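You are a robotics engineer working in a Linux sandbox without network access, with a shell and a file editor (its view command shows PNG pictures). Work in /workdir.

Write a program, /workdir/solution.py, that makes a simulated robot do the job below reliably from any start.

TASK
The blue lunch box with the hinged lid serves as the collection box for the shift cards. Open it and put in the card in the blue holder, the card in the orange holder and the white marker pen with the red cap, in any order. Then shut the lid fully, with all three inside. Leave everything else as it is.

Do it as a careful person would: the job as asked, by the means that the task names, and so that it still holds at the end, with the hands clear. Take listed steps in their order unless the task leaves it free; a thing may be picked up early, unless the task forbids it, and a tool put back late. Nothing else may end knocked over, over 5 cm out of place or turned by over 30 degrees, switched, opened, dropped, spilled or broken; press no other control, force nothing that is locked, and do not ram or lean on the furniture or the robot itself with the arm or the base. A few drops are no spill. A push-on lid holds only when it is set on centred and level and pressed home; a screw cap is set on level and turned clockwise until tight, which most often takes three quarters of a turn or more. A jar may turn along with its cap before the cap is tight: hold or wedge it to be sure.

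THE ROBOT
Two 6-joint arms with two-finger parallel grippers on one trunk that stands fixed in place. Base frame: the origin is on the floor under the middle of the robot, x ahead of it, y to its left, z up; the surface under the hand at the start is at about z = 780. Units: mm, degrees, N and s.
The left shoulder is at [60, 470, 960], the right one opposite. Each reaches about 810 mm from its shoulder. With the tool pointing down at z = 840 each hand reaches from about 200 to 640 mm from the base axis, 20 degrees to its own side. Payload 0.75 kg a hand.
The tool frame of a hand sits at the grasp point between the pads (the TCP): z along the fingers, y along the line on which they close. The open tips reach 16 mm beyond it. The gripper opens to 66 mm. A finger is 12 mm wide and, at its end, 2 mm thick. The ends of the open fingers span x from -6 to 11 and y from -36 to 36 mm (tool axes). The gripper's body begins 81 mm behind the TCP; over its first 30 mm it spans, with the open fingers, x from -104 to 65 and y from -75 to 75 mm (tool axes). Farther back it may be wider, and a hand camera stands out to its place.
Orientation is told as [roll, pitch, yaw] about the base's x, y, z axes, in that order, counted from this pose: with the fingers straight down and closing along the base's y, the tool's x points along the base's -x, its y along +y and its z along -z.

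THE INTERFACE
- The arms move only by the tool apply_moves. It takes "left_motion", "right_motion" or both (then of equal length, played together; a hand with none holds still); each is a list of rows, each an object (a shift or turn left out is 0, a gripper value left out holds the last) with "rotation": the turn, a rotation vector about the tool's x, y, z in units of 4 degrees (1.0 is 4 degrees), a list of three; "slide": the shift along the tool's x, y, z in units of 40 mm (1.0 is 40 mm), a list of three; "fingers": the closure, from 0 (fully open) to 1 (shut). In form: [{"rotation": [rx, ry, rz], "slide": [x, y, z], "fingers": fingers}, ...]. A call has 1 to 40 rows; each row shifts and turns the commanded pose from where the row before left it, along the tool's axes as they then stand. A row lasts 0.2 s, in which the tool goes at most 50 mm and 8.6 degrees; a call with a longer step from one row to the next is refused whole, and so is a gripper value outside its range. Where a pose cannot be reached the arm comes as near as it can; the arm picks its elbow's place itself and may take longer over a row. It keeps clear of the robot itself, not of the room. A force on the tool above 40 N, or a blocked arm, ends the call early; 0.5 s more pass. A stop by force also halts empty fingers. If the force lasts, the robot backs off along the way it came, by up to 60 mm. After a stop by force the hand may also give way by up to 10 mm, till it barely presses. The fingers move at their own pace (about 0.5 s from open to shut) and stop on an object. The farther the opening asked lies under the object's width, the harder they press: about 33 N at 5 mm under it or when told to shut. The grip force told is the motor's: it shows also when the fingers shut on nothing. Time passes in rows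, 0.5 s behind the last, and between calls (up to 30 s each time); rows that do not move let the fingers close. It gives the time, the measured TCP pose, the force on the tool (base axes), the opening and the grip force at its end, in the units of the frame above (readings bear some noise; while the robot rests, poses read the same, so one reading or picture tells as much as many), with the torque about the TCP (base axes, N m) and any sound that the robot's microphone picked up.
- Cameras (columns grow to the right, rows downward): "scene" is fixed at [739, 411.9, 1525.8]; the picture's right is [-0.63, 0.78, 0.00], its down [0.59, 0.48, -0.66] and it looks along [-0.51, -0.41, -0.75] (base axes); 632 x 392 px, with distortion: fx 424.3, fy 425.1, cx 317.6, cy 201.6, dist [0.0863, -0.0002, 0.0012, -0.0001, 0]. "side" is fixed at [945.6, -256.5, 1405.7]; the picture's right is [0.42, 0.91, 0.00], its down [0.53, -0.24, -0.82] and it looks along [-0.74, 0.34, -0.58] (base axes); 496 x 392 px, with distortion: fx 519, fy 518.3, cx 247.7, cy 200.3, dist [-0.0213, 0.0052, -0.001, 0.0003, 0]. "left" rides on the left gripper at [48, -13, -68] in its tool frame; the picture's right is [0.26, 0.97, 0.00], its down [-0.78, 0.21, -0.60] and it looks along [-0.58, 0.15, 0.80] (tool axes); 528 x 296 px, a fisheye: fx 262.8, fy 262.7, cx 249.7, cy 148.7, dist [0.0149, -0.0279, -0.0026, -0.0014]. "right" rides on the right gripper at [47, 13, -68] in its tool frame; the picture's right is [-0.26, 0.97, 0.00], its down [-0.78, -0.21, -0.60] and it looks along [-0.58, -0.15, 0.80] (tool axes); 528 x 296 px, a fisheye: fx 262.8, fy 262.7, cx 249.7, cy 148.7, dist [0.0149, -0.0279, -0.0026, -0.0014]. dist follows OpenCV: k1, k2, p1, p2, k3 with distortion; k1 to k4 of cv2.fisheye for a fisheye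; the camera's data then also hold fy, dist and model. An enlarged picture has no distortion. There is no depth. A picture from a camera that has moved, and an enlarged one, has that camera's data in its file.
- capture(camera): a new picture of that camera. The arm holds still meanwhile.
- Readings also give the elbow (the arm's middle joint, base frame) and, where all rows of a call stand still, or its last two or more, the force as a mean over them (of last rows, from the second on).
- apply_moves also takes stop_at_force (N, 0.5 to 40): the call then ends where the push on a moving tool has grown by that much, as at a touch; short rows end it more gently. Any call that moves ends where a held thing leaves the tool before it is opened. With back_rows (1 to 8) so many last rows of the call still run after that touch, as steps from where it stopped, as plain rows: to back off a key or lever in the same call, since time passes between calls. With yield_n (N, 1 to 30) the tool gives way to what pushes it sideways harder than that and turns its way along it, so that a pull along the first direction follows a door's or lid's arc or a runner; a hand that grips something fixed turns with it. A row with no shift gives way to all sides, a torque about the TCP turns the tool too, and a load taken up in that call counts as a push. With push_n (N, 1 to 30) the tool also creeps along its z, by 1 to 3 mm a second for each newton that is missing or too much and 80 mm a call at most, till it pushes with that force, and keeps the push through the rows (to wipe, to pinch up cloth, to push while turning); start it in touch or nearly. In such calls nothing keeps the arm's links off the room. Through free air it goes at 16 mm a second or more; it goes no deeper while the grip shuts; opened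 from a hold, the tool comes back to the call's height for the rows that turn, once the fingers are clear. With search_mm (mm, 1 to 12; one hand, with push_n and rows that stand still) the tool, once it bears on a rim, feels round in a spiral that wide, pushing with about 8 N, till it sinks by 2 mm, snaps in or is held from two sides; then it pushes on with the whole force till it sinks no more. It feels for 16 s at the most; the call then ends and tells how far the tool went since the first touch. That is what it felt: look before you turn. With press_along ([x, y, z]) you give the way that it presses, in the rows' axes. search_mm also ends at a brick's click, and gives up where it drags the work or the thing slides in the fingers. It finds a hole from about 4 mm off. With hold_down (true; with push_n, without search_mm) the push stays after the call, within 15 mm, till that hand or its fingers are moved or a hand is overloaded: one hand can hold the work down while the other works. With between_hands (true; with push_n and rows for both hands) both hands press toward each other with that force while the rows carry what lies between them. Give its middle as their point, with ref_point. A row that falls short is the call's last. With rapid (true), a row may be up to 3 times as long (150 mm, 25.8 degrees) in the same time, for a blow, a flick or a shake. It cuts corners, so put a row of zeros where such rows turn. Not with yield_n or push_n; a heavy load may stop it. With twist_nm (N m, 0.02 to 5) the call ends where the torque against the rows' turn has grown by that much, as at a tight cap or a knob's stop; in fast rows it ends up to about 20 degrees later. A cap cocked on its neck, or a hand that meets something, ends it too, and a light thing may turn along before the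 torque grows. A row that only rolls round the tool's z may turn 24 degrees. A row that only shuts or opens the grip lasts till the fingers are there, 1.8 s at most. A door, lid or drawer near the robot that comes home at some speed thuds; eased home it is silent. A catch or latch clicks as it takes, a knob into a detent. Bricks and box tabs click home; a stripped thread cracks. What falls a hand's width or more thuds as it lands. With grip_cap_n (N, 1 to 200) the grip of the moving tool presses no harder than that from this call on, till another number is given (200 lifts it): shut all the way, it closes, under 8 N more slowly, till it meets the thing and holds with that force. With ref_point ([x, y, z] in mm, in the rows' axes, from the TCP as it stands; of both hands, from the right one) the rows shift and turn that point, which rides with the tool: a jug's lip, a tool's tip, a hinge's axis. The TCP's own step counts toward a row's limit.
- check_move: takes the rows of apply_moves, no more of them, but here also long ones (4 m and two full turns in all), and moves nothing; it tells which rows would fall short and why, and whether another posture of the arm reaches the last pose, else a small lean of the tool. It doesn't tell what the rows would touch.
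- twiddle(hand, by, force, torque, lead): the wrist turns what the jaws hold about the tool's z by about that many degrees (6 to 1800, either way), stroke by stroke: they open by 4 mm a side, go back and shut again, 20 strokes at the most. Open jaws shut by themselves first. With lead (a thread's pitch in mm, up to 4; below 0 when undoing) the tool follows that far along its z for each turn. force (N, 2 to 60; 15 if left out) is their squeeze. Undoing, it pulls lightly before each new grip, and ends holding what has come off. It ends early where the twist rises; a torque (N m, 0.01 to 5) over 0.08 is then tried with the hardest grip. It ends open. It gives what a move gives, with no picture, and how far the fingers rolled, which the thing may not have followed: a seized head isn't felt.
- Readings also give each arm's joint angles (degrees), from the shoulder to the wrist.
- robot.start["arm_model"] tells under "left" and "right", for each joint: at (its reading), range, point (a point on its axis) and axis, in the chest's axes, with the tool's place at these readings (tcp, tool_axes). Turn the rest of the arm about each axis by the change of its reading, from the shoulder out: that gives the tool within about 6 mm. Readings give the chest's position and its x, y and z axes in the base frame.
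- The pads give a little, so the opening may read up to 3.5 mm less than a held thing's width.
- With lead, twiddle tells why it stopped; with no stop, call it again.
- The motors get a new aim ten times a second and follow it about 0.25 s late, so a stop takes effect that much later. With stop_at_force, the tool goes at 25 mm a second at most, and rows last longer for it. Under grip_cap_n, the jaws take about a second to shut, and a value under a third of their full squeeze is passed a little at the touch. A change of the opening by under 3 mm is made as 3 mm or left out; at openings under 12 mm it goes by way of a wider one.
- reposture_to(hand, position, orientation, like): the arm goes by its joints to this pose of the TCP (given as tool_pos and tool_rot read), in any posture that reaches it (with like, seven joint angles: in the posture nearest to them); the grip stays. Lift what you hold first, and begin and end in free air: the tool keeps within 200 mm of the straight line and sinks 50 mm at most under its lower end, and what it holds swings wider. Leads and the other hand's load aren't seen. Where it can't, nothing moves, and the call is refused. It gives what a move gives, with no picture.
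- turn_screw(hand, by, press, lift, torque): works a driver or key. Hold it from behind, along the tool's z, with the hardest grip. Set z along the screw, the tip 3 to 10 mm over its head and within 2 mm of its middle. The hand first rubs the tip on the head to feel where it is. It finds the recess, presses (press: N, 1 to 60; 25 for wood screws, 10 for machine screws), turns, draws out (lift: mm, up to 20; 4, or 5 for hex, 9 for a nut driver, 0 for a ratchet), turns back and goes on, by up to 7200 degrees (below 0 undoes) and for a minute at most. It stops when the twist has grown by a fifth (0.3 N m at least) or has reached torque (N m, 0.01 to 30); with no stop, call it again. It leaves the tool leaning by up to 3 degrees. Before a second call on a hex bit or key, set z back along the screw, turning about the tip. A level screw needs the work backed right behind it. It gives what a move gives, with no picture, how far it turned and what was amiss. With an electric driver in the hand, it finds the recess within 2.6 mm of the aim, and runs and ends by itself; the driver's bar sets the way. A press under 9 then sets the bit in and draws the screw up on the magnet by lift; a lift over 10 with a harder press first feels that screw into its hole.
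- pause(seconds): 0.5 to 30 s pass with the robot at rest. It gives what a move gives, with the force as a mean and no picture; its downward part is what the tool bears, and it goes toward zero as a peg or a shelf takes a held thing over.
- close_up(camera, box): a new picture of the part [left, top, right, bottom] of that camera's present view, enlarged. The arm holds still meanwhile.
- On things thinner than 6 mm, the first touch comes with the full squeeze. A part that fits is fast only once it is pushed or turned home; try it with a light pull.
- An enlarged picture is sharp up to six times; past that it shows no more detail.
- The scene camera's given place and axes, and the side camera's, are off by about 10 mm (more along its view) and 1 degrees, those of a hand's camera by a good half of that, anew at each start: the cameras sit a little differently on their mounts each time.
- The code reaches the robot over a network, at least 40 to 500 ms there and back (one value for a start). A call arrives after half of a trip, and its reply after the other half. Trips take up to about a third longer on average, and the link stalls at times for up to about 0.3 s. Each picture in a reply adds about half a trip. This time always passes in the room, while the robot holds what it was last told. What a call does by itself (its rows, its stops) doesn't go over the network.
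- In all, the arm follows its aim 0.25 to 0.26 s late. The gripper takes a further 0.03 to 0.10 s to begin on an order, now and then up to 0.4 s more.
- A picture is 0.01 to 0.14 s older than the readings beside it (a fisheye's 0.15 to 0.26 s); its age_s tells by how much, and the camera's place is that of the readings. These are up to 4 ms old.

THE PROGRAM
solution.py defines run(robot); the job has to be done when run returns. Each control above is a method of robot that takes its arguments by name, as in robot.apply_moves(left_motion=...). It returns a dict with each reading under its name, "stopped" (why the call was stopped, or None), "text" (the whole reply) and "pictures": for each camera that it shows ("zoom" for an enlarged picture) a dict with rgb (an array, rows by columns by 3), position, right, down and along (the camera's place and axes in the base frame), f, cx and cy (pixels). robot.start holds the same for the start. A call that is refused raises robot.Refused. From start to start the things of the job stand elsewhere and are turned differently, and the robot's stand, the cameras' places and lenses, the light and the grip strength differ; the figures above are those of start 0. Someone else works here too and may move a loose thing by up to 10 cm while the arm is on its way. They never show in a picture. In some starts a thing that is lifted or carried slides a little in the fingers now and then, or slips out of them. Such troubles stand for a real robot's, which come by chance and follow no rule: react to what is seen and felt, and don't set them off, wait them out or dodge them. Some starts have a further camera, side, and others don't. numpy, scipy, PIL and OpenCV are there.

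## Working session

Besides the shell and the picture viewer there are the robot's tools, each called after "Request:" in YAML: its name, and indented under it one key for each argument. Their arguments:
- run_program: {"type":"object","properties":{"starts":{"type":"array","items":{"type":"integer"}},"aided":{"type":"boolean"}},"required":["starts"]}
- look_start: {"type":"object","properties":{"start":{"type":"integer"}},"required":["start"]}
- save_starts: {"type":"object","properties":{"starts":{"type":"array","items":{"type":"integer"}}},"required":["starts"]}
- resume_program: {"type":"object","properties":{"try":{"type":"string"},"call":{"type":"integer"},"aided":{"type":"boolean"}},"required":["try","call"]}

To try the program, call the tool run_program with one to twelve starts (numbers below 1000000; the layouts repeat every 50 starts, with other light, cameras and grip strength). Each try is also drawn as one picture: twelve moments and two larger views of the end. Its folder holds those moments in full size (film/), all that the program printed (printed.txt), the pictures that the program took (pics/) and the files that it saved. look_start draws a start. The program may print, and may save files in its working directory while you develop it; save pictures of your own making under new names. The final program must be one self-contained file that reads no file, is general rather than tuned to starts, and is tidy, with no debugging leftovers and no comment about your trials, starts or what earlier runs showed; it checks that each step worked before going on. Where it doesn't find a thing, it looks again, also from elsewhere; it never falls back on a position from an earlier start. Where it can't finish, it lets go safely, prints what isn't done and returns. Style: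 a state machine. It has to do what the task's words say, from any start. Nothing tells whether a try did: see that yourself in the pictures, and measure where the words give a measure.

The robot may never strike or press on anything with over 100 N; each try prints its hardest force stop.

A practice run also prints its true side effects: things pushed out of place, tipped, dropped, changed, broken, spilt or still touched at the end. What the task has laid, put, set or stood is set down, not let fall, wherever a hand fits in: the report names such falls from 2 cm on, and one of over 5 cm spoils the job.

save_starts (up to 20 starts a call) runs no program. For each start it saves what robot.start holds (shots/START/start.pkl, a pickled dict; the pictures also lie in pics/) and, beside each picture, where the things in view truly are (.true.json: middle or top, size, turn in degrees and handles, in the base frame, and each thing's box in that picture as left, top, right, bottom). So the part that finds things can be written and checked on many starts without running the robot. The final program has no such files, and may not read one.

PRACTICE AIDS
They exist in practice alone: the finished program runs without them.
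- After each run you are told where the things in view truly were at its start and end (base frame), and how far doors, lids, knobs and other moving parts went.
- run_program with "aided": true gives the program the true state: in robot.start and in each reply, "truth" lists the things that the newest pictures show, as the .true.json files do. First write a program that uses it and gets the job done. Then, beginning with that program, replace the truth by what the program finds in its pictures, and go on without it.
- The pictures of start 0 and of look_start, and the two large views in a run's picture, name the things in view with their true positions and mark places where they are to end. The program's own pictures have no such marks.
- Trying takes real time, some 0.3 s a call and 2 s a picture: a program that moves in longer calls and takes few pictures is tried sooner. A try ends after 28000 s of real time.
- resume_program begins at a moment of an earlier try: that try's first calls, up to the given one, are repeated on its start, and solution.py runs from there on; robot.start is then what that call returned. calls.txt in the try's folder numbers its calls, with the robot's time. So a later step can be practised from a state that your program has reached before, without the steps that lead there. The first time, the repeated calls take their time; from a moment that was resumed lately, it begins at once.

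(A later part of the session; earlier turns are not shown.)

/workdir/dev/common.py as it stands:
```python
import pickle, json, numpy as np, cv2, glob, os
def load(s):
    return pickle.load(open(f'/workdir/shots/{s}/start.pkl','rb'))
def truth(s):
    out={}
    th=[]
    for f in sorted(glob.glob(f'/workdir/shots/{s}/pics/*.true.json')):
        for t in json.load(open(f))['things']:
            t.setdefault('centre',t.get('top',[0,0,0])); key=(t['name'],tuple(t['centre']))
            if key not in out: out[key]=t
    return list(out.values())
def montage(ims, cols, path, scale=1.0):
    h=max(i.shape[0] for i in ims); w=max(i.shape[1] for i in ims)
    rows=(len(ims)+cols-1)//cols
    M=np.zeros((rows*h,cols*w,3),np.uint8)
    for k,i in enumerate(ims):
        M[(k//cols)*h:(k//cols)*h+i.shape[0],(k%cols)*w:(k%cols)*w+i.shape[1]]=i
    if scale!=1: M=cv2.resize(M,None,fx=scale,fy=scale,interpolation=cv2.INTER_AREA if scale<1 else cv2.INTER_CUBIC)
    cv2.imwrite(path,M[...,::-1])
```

Request:
run_program:
  starts: [0]
  aided: true

```text
start 0: the program ran to its end; ended at 27 s after 36 calls; force stops 0; side effects: none; picture: runs/004_start0/film.png
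truly, at the start (base frame, mm): second lunch box lid middle [524.0, 66.0, 847.0], turned to -0.0 degrees (shut 0.0, open 105.0); shift card holder middle [343.0, 211.0, 783.0], turned -168.0 degrees; shift card holder middle [367.0, -190.0, 783.0], turned -82.0 degrees; marker pen middle [287.0, -99.0, 789.0], turned -80.0 degrees; steel hob knob middle [349.0, -292.0, 792.0], turned 176.0 degrees; steel hob knob middle [401.0, -291.0, 792.0], turned -180.0 degrees; lunch box middle [527.0, 66.0, 801.0], turned -90.0 degrees; steel hob knob middle [448.0, -292.0, 792.0], turned -177.0 degrees; height gauge set key middle [650.0, -181.0, 977.0], slid to -0.0 (shut 0.0, open 5.0); height gauge plunger middle [650.0, -210.0, 1004.0], slid to -0.0 (shut 0.0, open 60.0); 20 mm gauge block middle [515.0, -250.0, 790.0], turned -176.0 degrees; drilled valve casting middle [607.0, -79.0, 792.0], turned 180.0 degrees
truly, at the end (base frame, mm): second lunch box lid middle [524.0, 66.0, 847.0], turned to -0.0 degrees (shut 0.0, open 105.0); shift card holder middle [343.0, 211.0, 783.0], turned -168.0 degrees; shift card holder middle [367.0, -190.0, 783.0], turned -82.0 degrees; marker pen middle [287.0, -99.0, 789.0], turned -80.0 degrees; lunch box middle [527.0, 66.0, 801.0], turned -90.0 degrees; steel hob knob middle [349.0, -292.0, 792.0], turned 176.0 degrees; drilled valve casting middle [607.0, -79.0, 792.0], turned 180.0 degrees; steel hob knob middle [401.0, -291.0, 792.0], turned -180.0 degrees; steel hob knob middle [448.0, -292.0, 792.0], turned -177.0 degrees; main bench right drawer middle [570.0, 164.0, 666.0], slid to 0.0 (shut 0.0, open 320.0); height gauge set key middle [650.0, -181.0, 977.0], slid to -0.0 (shut 0.0, open 5.0); drilled valve casting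 middle [682.0, -80.0, 792.0], turned 180.0 degrees; 20 mm gauge block middle [515.0, -250.0, 790.0], turned -176.0 degrees; height gauge plunger middle [650.0, -210.0, 1004.0], slid to -0.0 (shut 0.0, open 60.0); cotton rag middle [487.0, -452.0, 781.0], its own corners [[621.0, -364.0, 781.0], [364.0, -359.0, 782.0], [357.0, -531.0, 781.0], [613.0, -536.0, 781.0]], 100% lying open; drilled valve casting middle [757.0, -82.0, 792.0], turned 180.0 degrees
truly, parts that move: second lunch box lid turns from 0 (shut) to 105 (open) degrees: -0 at the start, -0 to -0 on the way, -0 at the end; height gauge set key slides from 0 (shut) to 5 (open) mm: -0 at the start, -0 to -0 on the way, -0 at the end; height gauge plunger slides from 0 (shut) to 60 (open) mm: -0 at the start, -0 to -0 on the way, -0 at the end; main bench right drawer slides from 0 (shut) to 320 (open) mm: 0 at the start, 0 to 0 on the way, 0 at the end
1, -0.2]
left_wrist_force: [-5.9, 7.4, -1.1]
left_mean force: [-9.77, 11.23, -2.05]
left_wrist_torque: [0.04, 0.05, 0.05]
left_width: 33.0
left_finger_force: 0.1
left_joint angles: [49.9, 36.4, 0.0, 56.1, 0.2, 87.3, 49.6]
left_elbow: [206.0, 296.9, 1166.1]
right_tool_pos: [278.2, -330.4, 1079.6]
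right_tool_rot: [0.5, 0.5, 0.0]
right_wrist_force: [5.4, 3.5, 0.9]
right_mean force: [4.73, 3.7, 0.86]
right_wrist_torque: [-0.03, -0.1, -0.07]
right_width: 66.1
right_finger_force: 0.0
right_joint angles: [32.0, -18.7, 0.0, 105.6, 0.7, 93.3, 32.0]
right_elbow: [26.0, -491.0, 1262.9]
left joints allow a turn about the tool's z of: [220.0, -120.0]
chest position: [-0.2, 0.0, 960.0]
chest axes: [[1.0, 0.0, 0.0], [0.0, 1.0, 0.0], [0.0, 0.0, 1.0]]
time_s: 22.0
left_tool_pos: [398.9, 66.9, 952.9]
left_tool_rot: [-0.3, -0.1, -0.2]
left_wrist_force: [-5.0, 7.1, 0.6]
left_mean force: [-5.9, 6.54, -0.02]
left_wrist_torque: [0.03, 0.07, -0.01]
left_width: 0.0
left_finger_force: 25.7
left_joint angles: [49.9, 36.5, 0.0, 56.1, 0.2, 87.3, 49.6]
left_elbow: [206.0, 296.9, 1166.1]
right_tool_pos: [278.2, -330.5, 1079.6]
right_tool_rot: [0.5, 0.5, 0.0]
right_wrist_force: [5.2, 3.7, 1.2]
right_mean force: [4.53, 3.32, 0.69]
right_wrist_torque: [0.01, -0.11, -0.07]
right_width: 66.1
right_finger_force: 0.1
right_joint angles: [32.0, -18.7, 0.0, 105.6, 0.7, 93.3, 32.0]
right_elbow: [26.0, -491.0, 1262.9]
left joints allow a turn about the tool's z of: [220.0, -120.0]
chest position: [-0.2, 0.0, 960.0]
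chest axes: [[1.0, 0.0, 0.0], [0.0, 1.0, 0.0], [0.0, 0.0, 1.0]]
time_s: 23.7
left_tool_pos: [399.0, 66.9, 952.8]
left_tool_rot: [-0.3, -0.1, -0.2]
left_wrist_force: [-6.2, 6.1, 0.3]
left_mean force: [-6.32, 6.34, -0.08]
left_wrist_torque: [0.01, 0.01, 0.02]
left_width: 66.1
left_finger_force: 0.1
left_joint angles: [49.9, 36.5, 0.0, 56.0, 0.2, 87.3, 49.6]
left_elbow: [206.0, 296.9, 1166.1]
right_tool_pos: [278.1, -330.6, 1079.7]
right_tool_rot: [0.5, 0.5, 0.0]
right_wrist_force: [4.1, 2.9, -0.4]
right_mean force: [4.5, 3.24, 0.49]
right_wrist_torque: [-0.01, -0.16, 0.0]
right_width: 66.1
right_finger_force: 0.0
right_joint angles: [32.0, -18.7, 0.0, 105.6, 0.7, 93.3, 32.0]
right_elbow: [26.0, -491.0, 1262.9]
left joints allow a turn about the tool's z of: [220.0, -120.0]
chest position: [-0.2, 0.0, 960.0]
chest axes: [[1.0, 0.0, 0.0], [0.0, 1.0, 0.0], [0.0, 0.0, 1.0]]
[399.1, 67.0, 952.7] [-0.3, -0.1, -0.2]
[399.2, 67.0, 952.6] [-0.3, -0.1, -0.2]
[399.2, 67.0, 952.5] [-0.3, -0.1, -0.2]
```

```bash
cd /workdir/runs/004_start0; ls . pics film; cat calls.txt | cut -c1-200 | head -40; grep -v -E '^(right_|chest)' printed.txt | cut -c1-600 | head -150
```

```text
.:
calls.txt
film
film.png
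pics
printed.txt
solution.py

film:
00_0s.png
01_6s.png
02_6s.png
03_11s.png
04_11s.png
05_16s.png
06_16s.png
07_22s.png
08_22s.png
09_27s.png
10_27s.png
11_27s.png

pics:
000_left.json
000_left.png
000_right.json
000_right.png
000_scene.json
000_scene.png
000_side.json
000_side.png
001_zoom.json
001_zoom.png
002_zoom.json
002_zoom.png
007_left.json
007_left.png
008_zoom.json
008_zoom.png
011_left.json
011_left.png
012_zoom.json
012_zoom.png
015_left.json
015_left.png
016_zoom.json
016_zoom.png
020_left.json
020_left.png
021_zoom.json
021_zoom.png
024_left.json
024_left.png
025_zoom.json
025_zoom.png
029_left.json
029_left.png
030_zoom.json
030_zoom.png
032_left.json
032_left.png
035_left.json
035_left.png
037_left.json
037_left.png
1 0.2 s close_up
2 0.5 s close_up
3 3.2 s apply_moves
4 3.5 s check_move
5 5.6 s apply_moves
6 5.9 s capture
7 6.2 s close_up
8 6.6 s check_move
9 7.8 s apply_moves
10 8.0 s capture
11 8.3 s close_up
12 8.7 s check_move
13 9.8 s apply_moves
14 10.1 s capture
15 10.5 s close_up
16 10.8 s check_move
17 12.6 s apply_moves
18 12.8 s capture
19 13.2 s close_up
20 13.6 s check_move
21 15.0 s apply_moves
22 15.2 s capture
23 15.6 s close_up
24 16.0 s check_move
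25 18.4 s apply_moves
26 18.6 s capture
27 19.0 s close_up
28 20.2 s apply_moves
29 20.5 s capture
30 22.0 s apply_moves
31 22.2 s capture
32 23.7 s apply_moves
33 24.0 s capture
34 25.2 s apply_moves
35 26.1 s apply_moves
36 27.1 s apply_moves
['stopped', 'text', 'time_s', 'left_tool_pos', 'left_tool_rot', 'left_wrist_force', 'left_wrist_torque', 'left_width', 'left_finger_force', 'left_joint angles', 'left_elbow', 'right_tool_pos', 'right_tool_rot', 'right_wrist_force', 'right_wrist_torque', 'right_width', 'right_finger_force', 'right_joint angles', 'right_elbow', 'chest position', 'chest axes', 'truth', 'pictures', 'arm_model'] ['Refused', 'start']
[{'name': 'second lunch box lid', 'centre': [524.0, 66.0, 847.0], 'handles': [[455.0, 66.0, 830.0]], 'moves': 'turns', 'axis': [0.0, 1.0, 0.0], 'pivot': [598.0, 66.0, 824.0], 'now': -0.0, 'shut_open': [0.0, 105.0]}, {'name': 'shift card holder', 'centre': [343.0, 211.0, 783.0], 'size': [86.0, 54.0, 6.0], 'yaw': -168.0, 'tilt': 0, 'foot_top_z': [780.0, 786.0]}, {'name': 'shift card holder', 'centre': [367.0, -190.0, 783.0], 'size': [86.0, 54.0, 6.0], 'yaw': -82.0, 'tilt': 0, 'foot_top_z': [780.0, 786.0]}, {'name': 'marker pen', 'centre': [287.0, -99.0, 789.0], 'size': [135.0, 20.0, 18.0], 'yaw'
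2.93 times; it has an f, cx and cy of its own
{'position': array([ 739. ,  411.9, 1525.8]), 'right': array([-0.6302,  0.7764,  0.    ]), 'down': array([ 0.5859,  0.4755, -0.6562]), 'along': array([-0.5095, -0.4135, -0.7546]), 'f': 1242.6, 'cx': 532.0, 'cy': -73.4, 'age_s': 0.083, 'rgb': (389, 632, 3)}
2.85 times; it has an f, cx and cy of its own
{'position': array([ 945.6, -256.5, 1405.7]), 'right': array([0.4184, 0.9082, 0.    ]), 'down': array([ 0.5258, -0.2423, -0.8154]), 'along': array([-0.7406,  0.3412, -0.5789]), 'f': 1478.3, 'cx': 18.2, 'cy': -136.3, 'age_s': 0.084, 'rgb': (388, 496, 3)}
time_s: 3.2
left_tool_pos: [263.0, 123.9, 1072.9]
left_tool_rot: [0.6, 0.2, 0.0]
left_wrist_force: [-1.6, 3.9, -3.0]
left_wrist_torque: [-0.26, -0.11, -0.02]
left_width: 66.1
left_finger_force: 0.0
left_joint angles: [59.7, 8.8, 0.0, 76.4, -0.1, 95.5, 59.6]
left_elbow: [113.0, 380.0, 1247.2]
right joints allow a turn about the tool's z of: [140.0, -200.0]
CHECK {'stopped': None, 'text': 'every row is in reach', 'every row is in reach': '', 'truth': [{'name': 'second lunch box lid', 'centre': [524.0, 66.0, 847.0], 'handles': [[455.0, 66.0, 830.0]], 'moves': 'turns', 'axis': [0.0, 1.0, 0.0], 'pivot': [598.0, 66.0, 824.0], 'now': -0.0, 'shut_open': [0.0, 105.0]}, {'name': 'shift card holder', 'centre': [343.0, 211.0, 783.0], 'size': [86.0, 54.0, 6.0], 'yaw': -168.0, 'tilt': 0, 'foot_top_z': [780.0, 786.0]}, {'name': 'shift card holder', 'centre': [367.0, -190.0, 783.0], 'size': [86.0, 54.0, 6.0], 'yaw': -82.0, 'tilt': 0, 'foot_top_z': [780.0, 786.
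CMD [400.  66. 950.] [0, 0, 0]
time_s: 5.6
left_tool_pos: [397.0, 68.1, 953.1]
left_tool_rot: [0.5, 0.5, -0.1]
left_wrist_force: [-16.3, 17.7, -3.7]
left_wrist_torque: [0.43, 0.22, 0.05]
left_width: 66.1
left_finger_force: 0.1
left_joint angles: [50.0, 36.7, 0.0, 55.6, 0.1, 88.4, 49.8]
left_elbow: [206.1, 296.0, 1164.8]
left joints allow a turn about the tool's z of: [220.0, -120.0]
taken
CHECK {'stopped': None, 'text': 'every row is in reach', 'every row is in reach': '', 'truth': [{'name': 'second lunch box lid', 'centre': [524.0, 66.0, 847.0], 'handles': [[455.0, 66.0, 830.0]], 'moves': 'turns', 'axis': [0.0, 1.0, 0.0], 'pivot': [598.0, 66.0, 824.0], 'now': -0.0, 'shut_open': [0.0, 105.0]}, {'name': 'shift card holder', 'centre': [343.0, 211.0, 783.0], 'size': [86.0, 54.0, 6.0], 'yaw': -168.0, 'tilt': 0, 'foot_top_z': [780.0, 786.0]}, {'name': 'shift card holder', 'centre': [367.0, -190.0, 783.0], 'size': [86.0, 54.0, 6.0], 'yaw': -82.0, 'tilt': 0, 'foot_top_z': [780.0, 786.
CMD [400.  66. 900.] [0, 0, 0]
time_s: 7.8
left_tool_pos: [401.3, 63.4, 909.1]
left_tool_rot: [-0.5, -0.2, -0.1]
left_wrist_force: [4.2, -4.3, 6.2]
left_wrist_torque: [0.32, 0.26, 0.05]
left_width: 66.1
left_finger_force: 0.0
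left_joint angles: [49.9, 38.4, 0.0, 61.0, 0.2, 80.1, 49.8]
left_elbow: [210.0, 291.9, 1158.1]
left joints allow a turn about the tool's z of: [220.0, -120.0]
taken
CHECK {'stopped': None, 'text': 'every row is in reach', 'every row is in reach': '', 'truth': [{'name': 'second lunch box lid', 'centre': [524.0, 66.0, 847.0], 'handles': [[455.0, 66.0, 830.0]], 'moves': 'turns', 'axis': [0.0, 1.0, 0.0], 'pivot': [598.0, 66.0, 824.0], 'now': -0.0, 'shut_open': [0.0, 105.0]}, {'name': 'shift card holder', 'centre': [343.0, 211.0, 783.0], 'size': [86.0, 54.0, 6.0], 'yaw': -168.0, 'tilt': 0, 'foot_top_z': [780.0, 786.0]}, {'name': 'shift card holder', 'centre': [367.0, -190.0, 783.0], 'size': [86.0, 54.0, 6.0], 'yaw': -82.0, 'tilt': 0, 'foot_top_z': [780.0, 786.
CMD [400.  66. 850.] [0, 0, 0]
time_s: 9.8
left_tool_pos: [400.7, 64.3, 857.6]
left_tool_rot: [-0.4, -0.2, -0.1]
left_wrist_force: [3.5, -4.7, 5.0]
left_wrist_torque: [0.28, 0.24, 0.01]
left_width: 66.1
left_finger_force: 0.1
left_joint angles: [49.9, 41.0, 0.0, 66.4, 0.1, 72.1, 49.8]
left_elbow: [216.0, 284.9, 1147.0]
left joints allow a turn about the tool's z of: [220.0, -120.0]
taken
CHECK {'stopped': None, 'text': 'every row is in reach', 'every row is in reach': '', 'truth': [{'name': 'second lunch box lid', 'centre': [524.0, 66.0, 847.0], 'handles': [[455.0, 66.0, 830.0]], 'moves': 'turns', 'axis': [0.0, 1.0, 0.0], 'pivot': [598.0, 66.0, 824.0], 'now': -0.0, 'shut_open': [0.0, 105.0]}, {'name': 'shift card holder', 'centre': [343.0, 211.0, 783.0], 'size': [86.0, 54.0, 6.0], 'yaw': -168.0, 'tilt': 0, 'foot_top_z': [780.0, 786.0]}, {'name': 'shift card holder', 'centre': [367.0, -190.0, 783.0], 'size': [86.0, 54.0, 6.0], 'yaw': -82.0, 'tilt': 0, 'foot_top_z': [780.0, 786.
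CMD [410.  66. 830.] [0, -30, 0]
time_s: 12.6
left_tool_pos: [408.4, 69.3, 814.8]
left_tool_rot: [1.4, -28.4, -0.3]
left_wrist_force: [11.7, -18.2, -6.5]
left_wrist_torque: [0.31, 0.14, 0.22]
left_width: 66.1
left_finger_force: 0.0
left_joint angles: [58.0, 37.8, 0.0, 86.7, -34.9, 46.4, 80.5]
left_elbow: [182.0, 274.0, 1161.1]
left joints allow a turn about the tool's z of: [250.0, -90.0]
taken
CHECK {'stopped': None, 'text': 'every row is in reach', 'every row is in reach': '', 'truth': [{'name': 'second lunch box lid', 'centre': [524.0, 66.0, 847.0], 'handles': [[455.0, 66.0, 830.0]], 'moves': 'turns', 'axis': [0.0, 1.0, 0.0], 'pivot': [598.0, 66.0, 824.0], 'now': -0.0, 'shut_open': [0.0, 105.0]}, {'name': 'shift card holder', 'centre': [343.0, 211.0, 783.0], 'size': [86.0, 54.0, 6.0], 'yaw': -168.0, 'tilt': 0, 'foot_top_z': [780.0, 786.0]}, {'name': 'shift card holder', 'centre': [367.0, -190.0, 783.0], 'size': [86.0, 54.0, 6.0], 'yaw': -82.0, 'tilt': 0, 'foot_top_z': [780.0, 786.
CMD [410.  66. 830.] [0, -45, 0]
time_s: 15.0
left_tool_pos: [410.7, 66.1, 822.9]
left_tool_rot: [0.4, -44.1, 0.1]
left_wrist_force: [7.4, -10.8, -4.8]
left_wrist_torque: [-0.34, 0.22, -0.21]
left_width: 66.1
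left_finger_force: 0.0
left_joint angles: [62.4, 37.5, 0.0, 93.1, -61.2, 45.1, 106.5]
left_elbow: [165.9, 266.2, 1162.0]
left joints allow a turn about the tool's z of: [280.0, -60.0]
taken
CHECK {'stopped': None, 'text': 'every row is in reach', 'every row is in reach': '', 'truth': [{'name': 'second lunch box lid', 'centre': [524.0, 66.0, 847.0], 'handles': [[455.0, 66.0, 830.0]], 'moves': 'turns', 'axis': [0.0, 1.0, 0.0], 'pivot': [598.0, 66.0, 824.0], 'now': -0.0, 'shut_open': [0.0, 105.0]}, {'name': 'shift card holder', 'centre': [343.0, 211.0, 783.0], 'size': [86.0, 54.0, 6.0], 'yaw': -168.0, 'tilt': 0, 'foot_top_z': [780.0, 786.0]}, {'name': 'shift card holder', 'centre': [367.0, -190.0, 783.0], 'size': [86.0, 54.0, 6.0], 'yaw': -82.0, 'tilt': 0, 'foot_top_z': [780.0, 786.
CMD [400.  66. 950.] [0, 0, 0]
time_s: 18.4
left_tool_pos: [398.9, 67.0, 952.3]
left_tool_rot: [-0.3, -0.3, -0.2]
left_wrist_force: [-17.1, 19.1, -5.7]
left_wrist_torque: [-0.17, -0.27, 0.03]
left_width: 66.1
left_finger_force: 0.0
left_joint angles: [50.0, 36.3, 0.0, 56.4, 0.0, 86.9, 49.7]
left_elbow: [204.9, 296.8, 1166.0]
left joints allow a turn about the tool's z of: [220.0, -120.0]
taken
time_s: 20.2
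left_tool_pos: [398.7, 66.9, 953.0]
left_tool_rot: [-0.3, -0.1, -0.2]
left_wrist_force: [-5.9, 7.4, -1.1]
left_mean force: [-9.77, 11.23, -2.05]
left_wrist_torque: [0.04, 0.05, 0.05]
left_width: 33.0
left_finger_force: 0.1
left_joint angles: [49.9, 36.4, 0.0, 56.1, 0.2, 87.3, 49.6]
left_elbow: [206.0, 296.9, 1166.1]
left joints allow a turn about the tool's z of: [220.0, -120.0]
time_s: 22.0
left_tool_pos: [398.9, 66.9, 952.9]
left_tool_rot: [-0.3, -0.1, -0.2]
left_wrist_force: [-5.0, 7.1, 0.6]
left_mean force: [-5.9, 6.54, -0.02]
left_wrist_torque: [0.03, 0.07, -0.01]
left_width: 0.0
left_finger_force: 25.7
left_joint angles: [49.9, 36.5, 0.0, 56.1, 0.2, 87.3, 49.6]
left_elbow: [206.0, 296.9, 1166.1]
left joints allow a turn about the tool's z of: [220.0, -120.0]
time_s: 23.7
left_tool_pos: [399.0, 66.9, 952.8]
left_tool_rot: [-0.3, -0.1, -0.2]
left_wrist_force: [-6.2, 6.1, 0.3]
left_mean force: [-6.32, 6.34, -0.08]
left_wrist_torque: [0.01, 0.01, 0.02]
left_width: 66.1
left_finger_force: 0.1
left_joint angles: [49.9, 36.5, 0.0, 56.0, 0.2, 87.3, 49.6]
left_elbow: [206.0, 296.9, 1166.1]
left joints allow a turn about the tool's z of: [220.0, -120.0]
[399.1, 67.0, 952.7] [-0.3, -0.1, -0.2]
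[399.2, 67.0, 952.6] [-0.3, -0.1, -0.2]
[399.2, 67.0, 952.5] [-0.3, -0.1, -0.2]
```

```bash
cd /workdir/dev; cat > mont.py <<'EOF'
import sys,glob
from common import *
# usage: mont.py out cols scale files...
out,cols,scale=sys.argv[1],int(sys.argv[2]),float(sys.argv[3])
ims=[]
for f in sys.argv[4:]:
    im=cv2.imread(f)[...,::-1].copy(); cv2.putText(im,os.path.basename(f)[:-4],(5,18),0,0.5,(255,0,255),1); ims.append(im)
montage(ims,cols,out,scale)
EOF
P=../runs/004_start0/pics; python3 mont.py ../tmp/a.png 3 1 $P/00[1-9]*.png $P/01*.png $P/02[0-5]*.png $P/03[257]*.png; cat $P/016_zoom.json
```

```text
{"position": [351.5, 52.8, 925.0], "right": [-0.2536, 0.9672, -0.0082], "down": [0.7738, 0.2079, 0.5983], "along": [0.5804, 0.1454, -0.8012], "f": 625.9, "cx": 262.9, "cy": 260.0, "age_s": 0.24}
```

View /workdir/tmp/a.png

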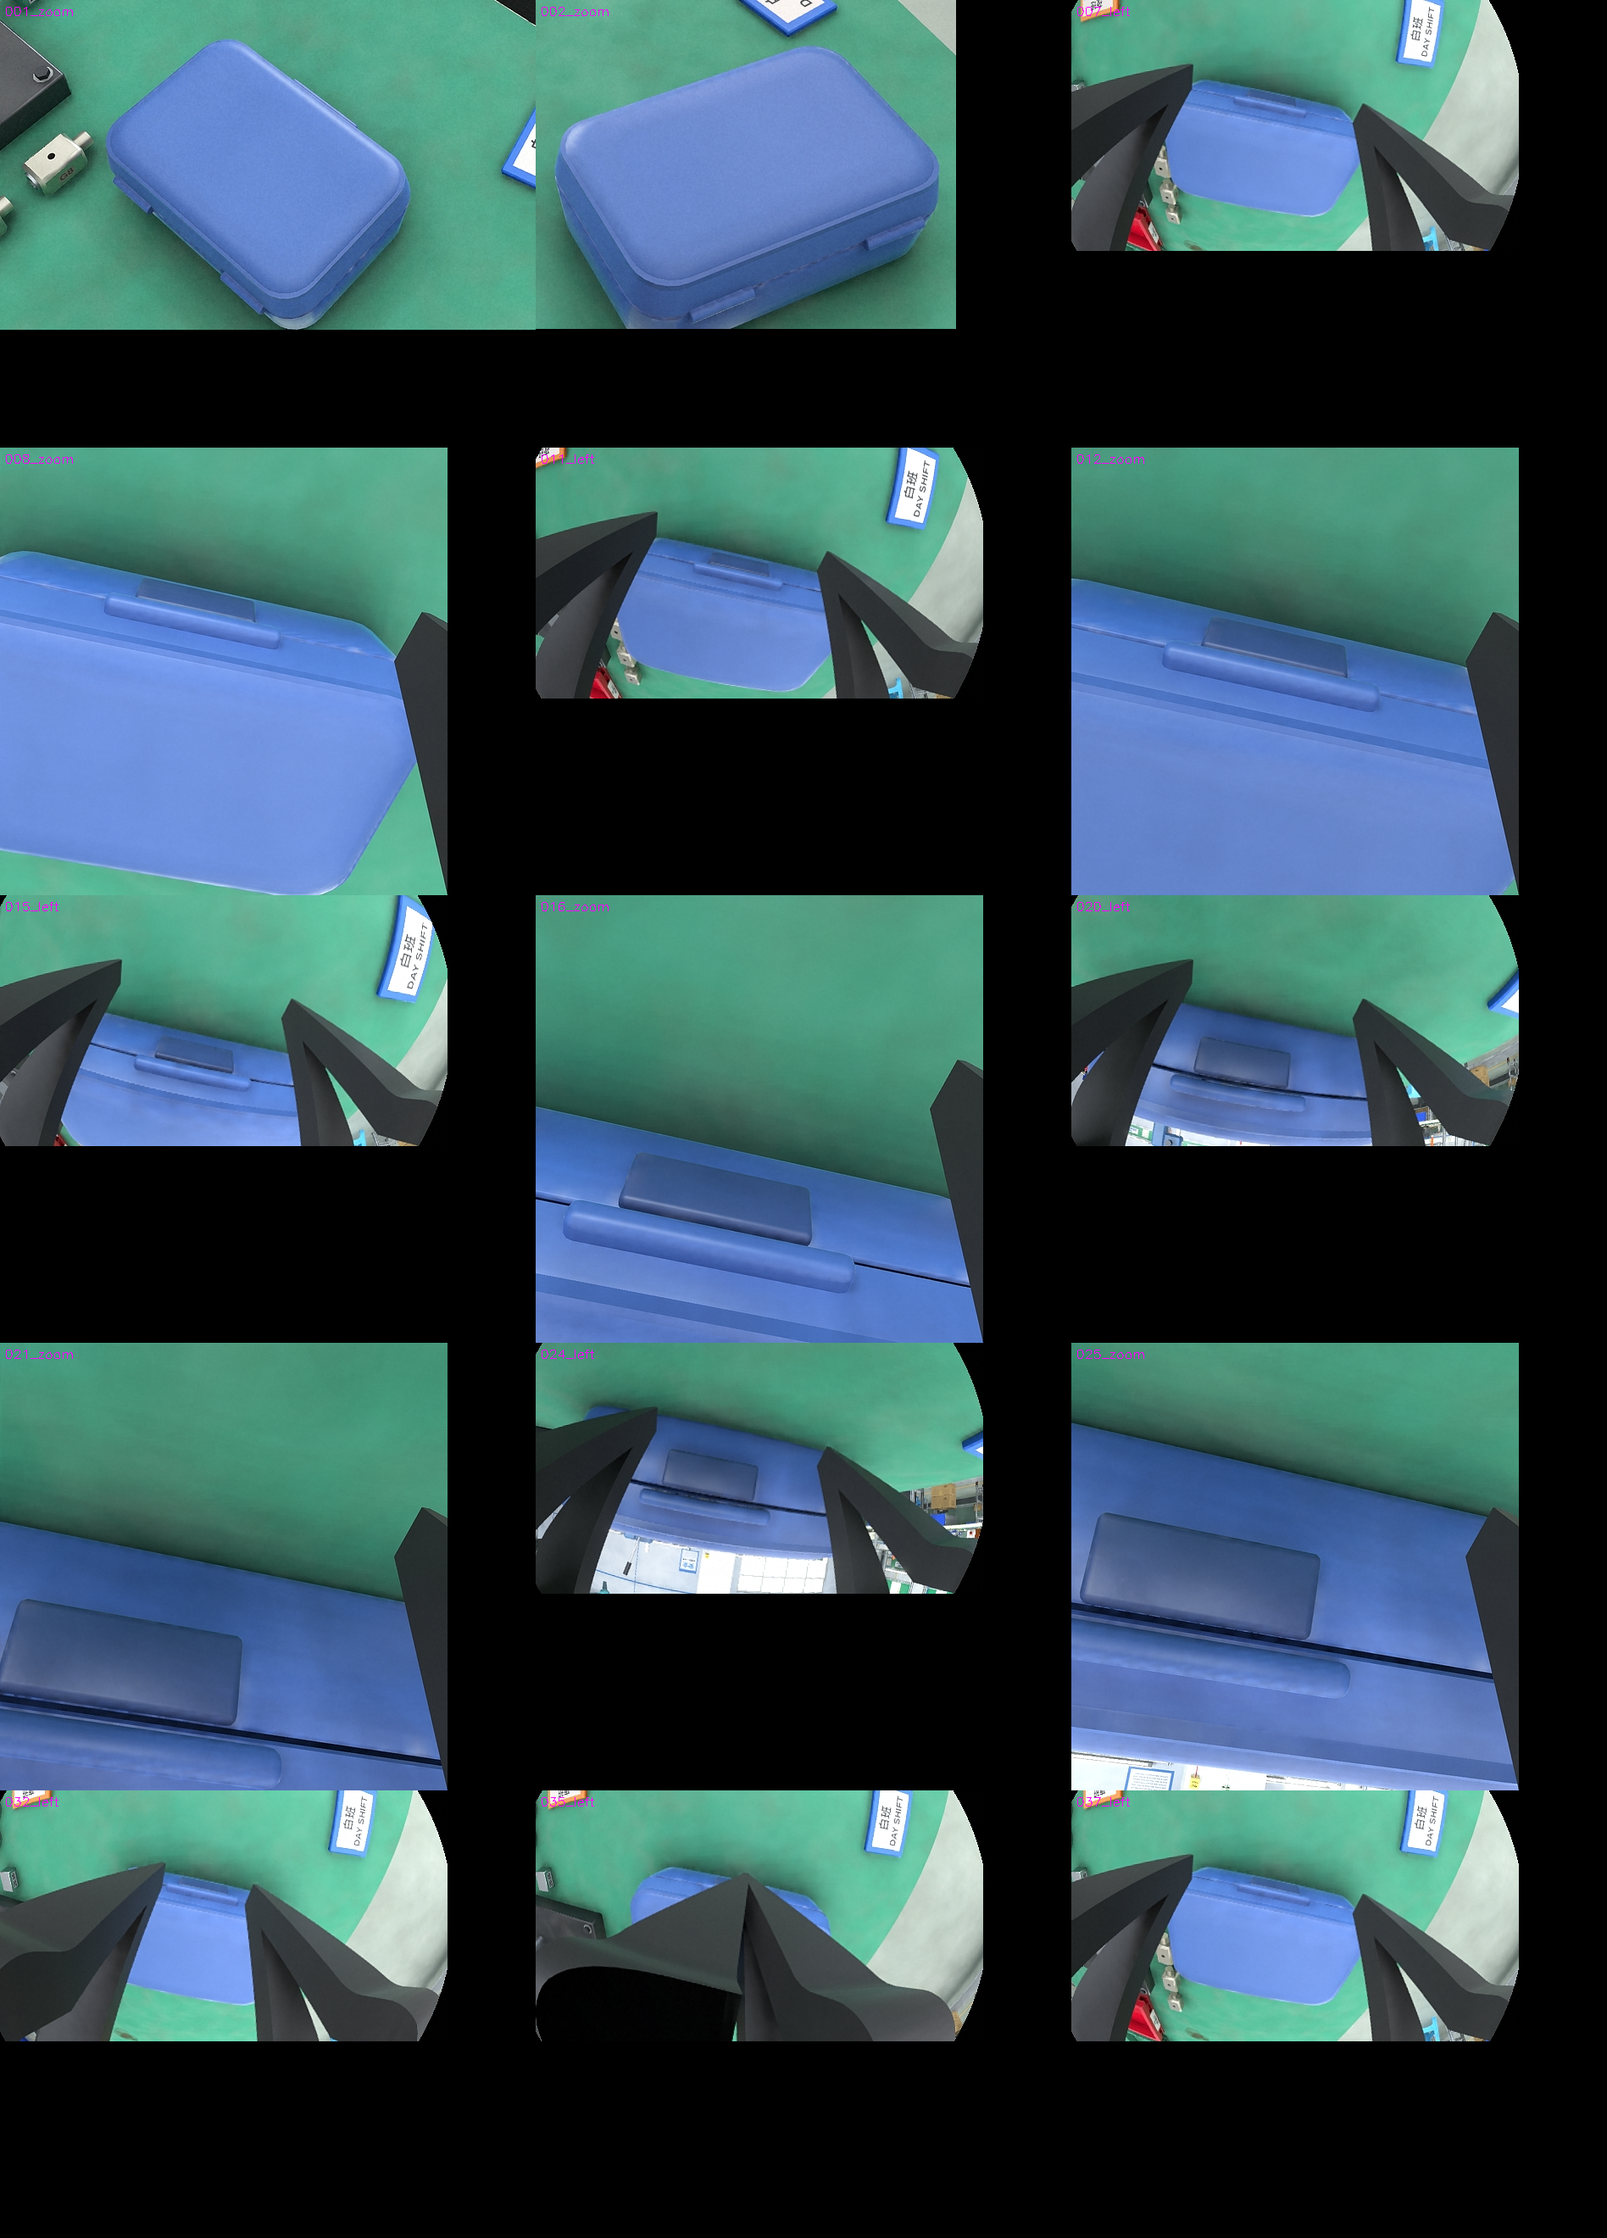

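```bash
cd /workdir; cat > dev/explib.py <<'EOF'
import numpy as np, cv2, pickle
from scipy.spatial.transform import Rotation as Rot
R0=np.diag([-1.,1,-1])
def rpy(r): return Rot.from_euler('xyz',r,degrees=True).as_matrix()@R0
def proj(p,X):
    d=np.asarray(X,float)-p['position']; c=np.array([d@p['right'],d@p['down'],d@p['along']])
    return np.array([p['cx']+p['f']*c[0]/c[2],p['cy']+p['f']*c[1]/c[2]])
def rows(p0,Ra,p1,Rb,v=30,w=6,f=None):
    rv=Rot.from_matrix(Ra.T@Rb).as_rotvec()
    n=max(1,int(np.ceil(max(np.linalg.norm(p1-p0)/v,np.degrees(np.linalg.norm(rv))/w))))
    out=[];R=Ra
    for i in range(n):
        r={'rotation':(np.degrees(rv)/n/4).tolist(),'slide':(R.T@(p1-p0)/n/40).tolist()}
        if f is not None: r['fingers']=f
        out.append(r); R=R@Rot.from_rotvec(rv/n).as_matrix()
    return out
class Arm:
    def __init__(s,robot,h):
        s.robot=robot;s.h=h;s.r=robot.start
        s.p,s.R=s.read()
    def read(s): return np.array(s.r[s.h+'_tool_pos']),rpy(s.r[s.h+'_tool_rot'])
    def go(s,p,R=None,v=30,w=6,f=None,**k):
        p=np.array(p,float); R=s.R if R is None else R
        s.r=s.robot.apply_moves(**{s.h+'_motion':rows(s.p,s.R,p,R,v,w,f)},**k); s.p,s.R=p,R
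        return s.r
    def tip(s,p,R=None,**k):
        R=s.R if R is None else R
        return s.go(np.array(p,float)-16*R[:,2],R,**k)
    def settle(s,p,R,n=3):
        p=np.array(p,float)-16*R[:,2]
        for i in range(n):
            q,_=s.read(); 
            if np.linalg.norm(p-q)<1.5: break
            s.go(s.p+0.8*(p-q),v=10)
    def show(s,tag=''):
        q,Q=s.read(); r=s.r
        T=r.get('truth',[])
        lid=[t for t in T if 'lid' in t['name']]; box=[t for t in T if t['name']=='lunch box' and 'tilt' in t]
        print(tag,'t',r['time_s'],'cmdtip',np.round(s.p+16*s.R[:,2],1),'tip',np.round(q+16*Q[:,2],1),r[s.h+'_tool_rot'],'F',r[s.h+'_wrist_force'],'w',r[s.h+'_width'],'stop',r['stopped'],
          'lid',lid and lid[0]['now'],'box',box and (box[0]['centre'],box[0]['yaw'],box[0]['tilt']),[l for l in r['text'].split('\n') if 'sound' in l or 'hear' in l])
EOF
cat dev/explib.py > solution.py; cat >> solution.py <<'EOF'
def run(robot):
    L=Arm(robot,'left');Rr=Arm(robot,'right')
    Rr.go([280,-330,1080.])
    def pic():
        u=proj(robot.start['pictures']['scene'],[490,66,850])
        robot.close_up(camera='scene',box=[int(u[0]-110),int(u[1]-80),int(u[0]+110),int(u[1]+90)])
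        robot.capture(camera='left')
    R=rpy([0,-55,0])
    L.tip([420,66,900],R,f=1);L.show()
    L.tip([435,66,812],R,v=15);L.show()
    L.settle([435,66,812],R);L.show();pic()
    off=L.p+16*R[:,2]-np.array([435,66,812.])
    for x in [445,452,458,464,470]:
        L.tip(np.array([x,66,812])+off,v=4);L.show()
    pic()
    for z in [818,824,830,836,842,850,860]:
        L.tip(np.array([470,66,z])+off,v=4);L.show()
        if z in (830,842,860): pic()
    L.tip(np.array([430,66,860])+off,v=10);L.show();pic()
    print(L.r['text'])
EOF
```

```text
(no output)
```

Request:
run_program:
  starts: [0]
  aided: true

```text
start 0: the program ran to its end; ended at 29 s after 29 calls; force stops 0; side effects: none; picture: runs/005_start0/film.png
truly, at the start (base frame, mm): second lunch box lid middle [524.0, 66.0, 847.0], turned to -0.0 degrees (shut 0.0, open 105.0); shift card holder middle [343.0, 211.0, 783.0], turned -168.0 degrees; shift card holder middle [367.0, -190.0, 783.0], turned -82.0 degrees; marker pen middle [287.0, -99.0, 789.0], turned -80.0 degrees; steel hob knob middle [349.0, -292.0, 792.0], turned 176.0 degrees; steel hob knob middle [401.0, -291.0, 792.0], turned -180.0 degrees; lunch box middle [527.0, 66.0, 801.0], turned -90.0 degrees; steel hob knob middle [448.0, -292.0, 792.0], turned -177.0 degrees; height gauge set key middle [650.0, -181.0, 977.0], slid to -0.0 (shut 0.0, open 5.0); height gauge plunger middle [650.0, -210.0, 1004.0], slid to -0.0 (shut 0.0, open 60.0); 20 mm gauge block middle [515.0, -250.0, 790.0], turned -176.0 degrees; drilled valve casting middle [607.0, -79.0, 792.0], turned 180.0 degrees
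truly, at the end (base frame, mm): second lunch box lid middle [534.0, 66.0, 847.0], turned to -0.0 degrees (shut 0.0, open 105.0); shift card holder middle [343.0, 211.0, 783.0], turned -168.0 degrees; shift card holder middle [367.0, -190.0, 783.0], turned -82.0 degrees; marker pen middle [287.0, -99.0, 789.0], turned -80.0 degrees; lunch box middle [537.0, 66.0, 801.0], turned -91.0 degrees; main bench right drawer middle [570.0, 164.0, 666.0], slid to 0.0 (shut 0.0, open 320.0); drilled valve casting middle [607.0, -79.0, 792.0], turned 180.0 degrees; steel hob knob middle [349.0, -292.0, 792.0], turned 176.0 degrees; drilled valve casting middle [682.0, -80.0, 792.0], turned 180.0 degrees; steel hob knob middle [401.0, -291.0, 792.0], turned -180.0 degrees; steel hob knob middle [448.0, -292.0, 792.0], turned -177.0 degrees; 20 mm gauge block middle [515.0, -250.0, 790.0], turned -176.0 degrees; height gauge set key middle [650.0, -181.0, 977.0], slid to -0.0 (shut 0.0, open 5.0); drilled valve casting middle [757.0, -82.0, 792.0], turned 180.0 degrees; cotton rag middle [487.0, -452.0, 781.0], its own corners [[621.0, -364.0, 781.0], [364.0, -359.0, 782.0], [357.0, -531.0, 781.0], [613.0, -536.0, 781.0]], 100% lying open; height gauge plunger middle [650.0, -210.0, 1004.0], slid to -0.0 (shut 0.0, open 60.0)
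truly, parts that move: second lunch box lid turns from 0 (shut) to 105 (open) degrees: -0 at the start, -0 to 5.4 on the way, -0 at the end; height gauge set key slides from 0 (shut) to 5 (open) mm: -0 at the start, -0 to -0 on the way, -0 at the end; height gauge plunger slides from 0 (shut) to 60 (open) mm: -0 at the start, -0 to -0 on the way, -0 at the end; main bench right drawer slides from 0 (shut) to 320 (open) mm: 0 at the start, 0 to 0 on the way, 0 at the end
.8, 0.5] F [-9.5, 14.1, 6.4] w 0.0 stop None lid -0.0 box ([527.0, 66.0, 801.0], -90.0, 0) []
 t 13.8 cmdtip [465.   66.4 809.6] tip [462.6  65.7 812. ] [0.0, -54.8, 0.1] F [-9.5, 13.7, 5.5] w 0.0 stop None lid -0.0 box ([530.0, 66.0, 801.0], -90.0, 0) []
 t 14.9 cmdtip [471.   66.4 809.6] tip [467.4  65.8 812.7] [-0.1, -54.8, 0.2] F [-10.6, 12.4, 5.8] w 0.0 stop None lid -0.0 box ([535.0, 66.0, 801.0], -91.0, 0) []
 t 16.8 cmdtip [471.   66.4 815.6] tip [467.5  66.3 812.1] [0.8, -54.5, -0.6] F [-7.0, 11.9, 2.2] w 0.0 stop None lid -0.0 box ([535.0, 66.0, 801.0], -91.0, 0) []
 t 18.0 cmdtip [471.   66.4 821.6] tip [468.2  66.9 811.7] [1.4, -54.2, -1.1] F [-1.0, 1.1, -2.8] w 0.0 stop None lid -0.0 box ([535.0, 66.0, 801.0], -91.0, 0) []
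 t 19.1 cmdtip [471.   66.4 827.6] tip [467.7  68.6 810.5] [2.4, -53.8, -2.0] F [0.8, -2.7, -8.0] w 0.0 stop None lid -0.0 box ([535.0, 66.0, 801.0], -91.0, 0) []
 t 21.1 cmdtip [471.   66.4 833.6] tip [467.9  69.4 812.9] [2.9, -53.5, -2.4] F [0.5, 0.4, -8.9] w 0.0 stop None lid -0.0 box ([535.0, 66.0, 801.0], -91.0, 0) []
 t 22.2 cmdtip [471.   66.4 839.6] tip [468.3  68.4 820.6] [2.4, -53.6, -2.0] F [4.0, -6.5, -8.9] w 0.0 stop None lid -0.0 box ([536.0, 66.0, 801.0], -91.0, 0) []
 t 24.1 cmdtip [471.   66.4 847.6] tip [468.1  69.1 827.8] [2.8, -53.5, -2.3] F [2.2, -2.7, -10.2] w 0.0 stop None lid 2.3 box ([537.0, 66.0, 801.0], -91.0, 0) []
 t 25.5 cmdtip [471.   66.4 857.6] tip [468.3  68.6 838.5] [2.6, -53.5, -2.1] F [3.9, -4.9, -9.5] w 0.0 stop None lid 5.3 box ([537.0, 66.0, 801.0], -91.0, 0) []
 t 27.8 cmdtip [431.   66.4 857.6] tip [431.6  66.8 842.7] [1.9, -53.9, -1.4] F [8.6, -15.0, -8.4] w 0.0 stop None lid -0.0 box ([537.0, 66.0, 801.0], -91.0, 0) ['heard: click']
time_s: 27.8
left_tool_pos: [418.7, 66.6, 852.1]
left_tool_rot: [1.9, -53.9, -1.4]
left_wrist_force: [8.6, -15.0, -8.4]
left_wrist_torque: [-0.28, 0.24, -0.34]
left_width: 0.0
left_finger_force: 25.7
left_joint angles: [64.1, 36.2, 0.0, 94.9, -73.3, 49.9, 115.3]
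left_elbow: [158.0, 266.9, 1167.1]
right_tool_pos: [277.8, -330.2, 1080.7]
right_tool_rot: [-0.2, 0.6, -0.2]
right_wrist_force: [3.4, 1.9, 0.7]
right_wrist_torque: [0.1, -0.06, -0.07]
right_width: 66.1
right_finger_force: 0.1
right_joint angles: [32.5, -18.4, 0.0, 105.2, 0.2, 93.9, 32.6]
right_elbow: [27.9, -490.9, 1263.0]
left joints allow a turn about the tool's z of: [290.0, -60.0]
chest position: [-0.2, 0.0, 960.0]
chest axes: [[1.0, 0.0, 0.0], [0.0, 1.0, 0.0], [0.0, 0.0, 1.0]]
heard: click
```

```bash
cd /workdir/dev; head -9 ../runs/005_start0/printed.txt; P=../runs/005_start0/pics; ls $P/*.png; python3 mont.py ../tmp/a.png 2 1 $(ls $P/*.png | tail -n +5 | sed -n '3,10p')
```

```text
 t 5.2 cmdtip [420.  66. 900.] tip [421.4  67.  907.8] [-1.2, -54.8, 1.6] F [-0.1, -1.2, 5.4] w 0.0 stop None lid -0.0 box ([527.0, 66.0, 801.0], -90.0, 0) []
 t 7.2 cmdtip [435.  66. 812.] tip [433.7  65.6 815. ] [0.2, -54.8, 0.1] F [-7.8, 13.0, 5.3] w 0.0 stop None lid -0.0 box ([527.0, 66.0, 801.0], -90.0, 0) []
 t 8.2 cmdtip [436.   66.4 809.6] tip [435.2  65.6 813.4] [-0.2, -54.9, 0.4] F [-4.7, 8.0, 5.9] w 0.0 stop None lid -0.0 box ([527.0, 66.0, 801.0], -90.0, 0) []
 t 10.3 cmdtip [446.   66.4 809.6] tip [443.9  67.  811.2] [-0.2, -54.8, 0.5] F [-9.0, 14.4, 6.1] w 0.0 stop None lid -0.0 box ([527.0, 66.0, 801.0], -90.0, 0) []
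 t 11.5 cmdtip [453.   66.4 809.6] tip [452.8  66.7 812. ] [-0.2, -54.8, 0.5] F [-8.7, 14.0, 5.5] w 0.0 stop None lid -0.0 box ([527.0, 66.0, 801.0], -90.0, 0) []
 t 12.6 cmdtip [459.   66.4 809.6] tip [457.6  67.4 812. ] [-0.2, -54.8, 0.5] F [-9.5, 14.1, 6.4] w 0.0 stop None lid -0.0 box ([527.0, 66.0, 801.0], -90.0, 0) []
 t 13.8 cmdtip [465.   66.4 809.6] tip [462.6  65.7 812. ] [0.0, -54.8, 0.1] F [-9.5, 13.7, 5.5] w 0.0 stop None lid -0.0 box ([530.0, 66.0, 801.0], -90.0, 0) []
 t 14.9 cmdtip [471.   66.4 809.6] tip [467.4  65.8 812.7] [-0.1, -54.8, 0.2] F [-10.6, 12.4, 5.8] w 0.0 stop None lid -0.0 box ([535.0, 66.0, 801.0], -91.0, 0) []
 t 16.8 cmdtip [471.   66.4 815.6] tip [467.5  66.3 812.1] [0.8, -54.5, -0.6] F [-7.0, 11.9, 2.2] w 0.0 stop None lid -0.0 box ([535.0, 66.0, 801.0], -91.0, 0) []
../runs/005_start0/pics/000_left.png
../runs/005_start0/pics/000_right.png
../runs/005_start0/pics/000_scene.png
../runs/005_start0/pics/000_side.png
../runs/005_start0/pics/006_zoom.png
../runs/005_start0/pics/007_left.png
../runs/005_start0/pics/014_zoom.png
../runs/005_start0/pics/015_left.png
../runs/005_start0/pics/020_zoom.png
../runs/005_start0/pics/021_left.png
../runs/005_start0/pics/025_zoom.png
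../runs/005_start0/pics/026_left.png
../runs/005_start0/pics/029_zoom.png
../runs/005_start0/pics/030_left.png
../runs/005_start0/pics/033_zoom.png
../runs/005_start0/pics/034_left.png
```

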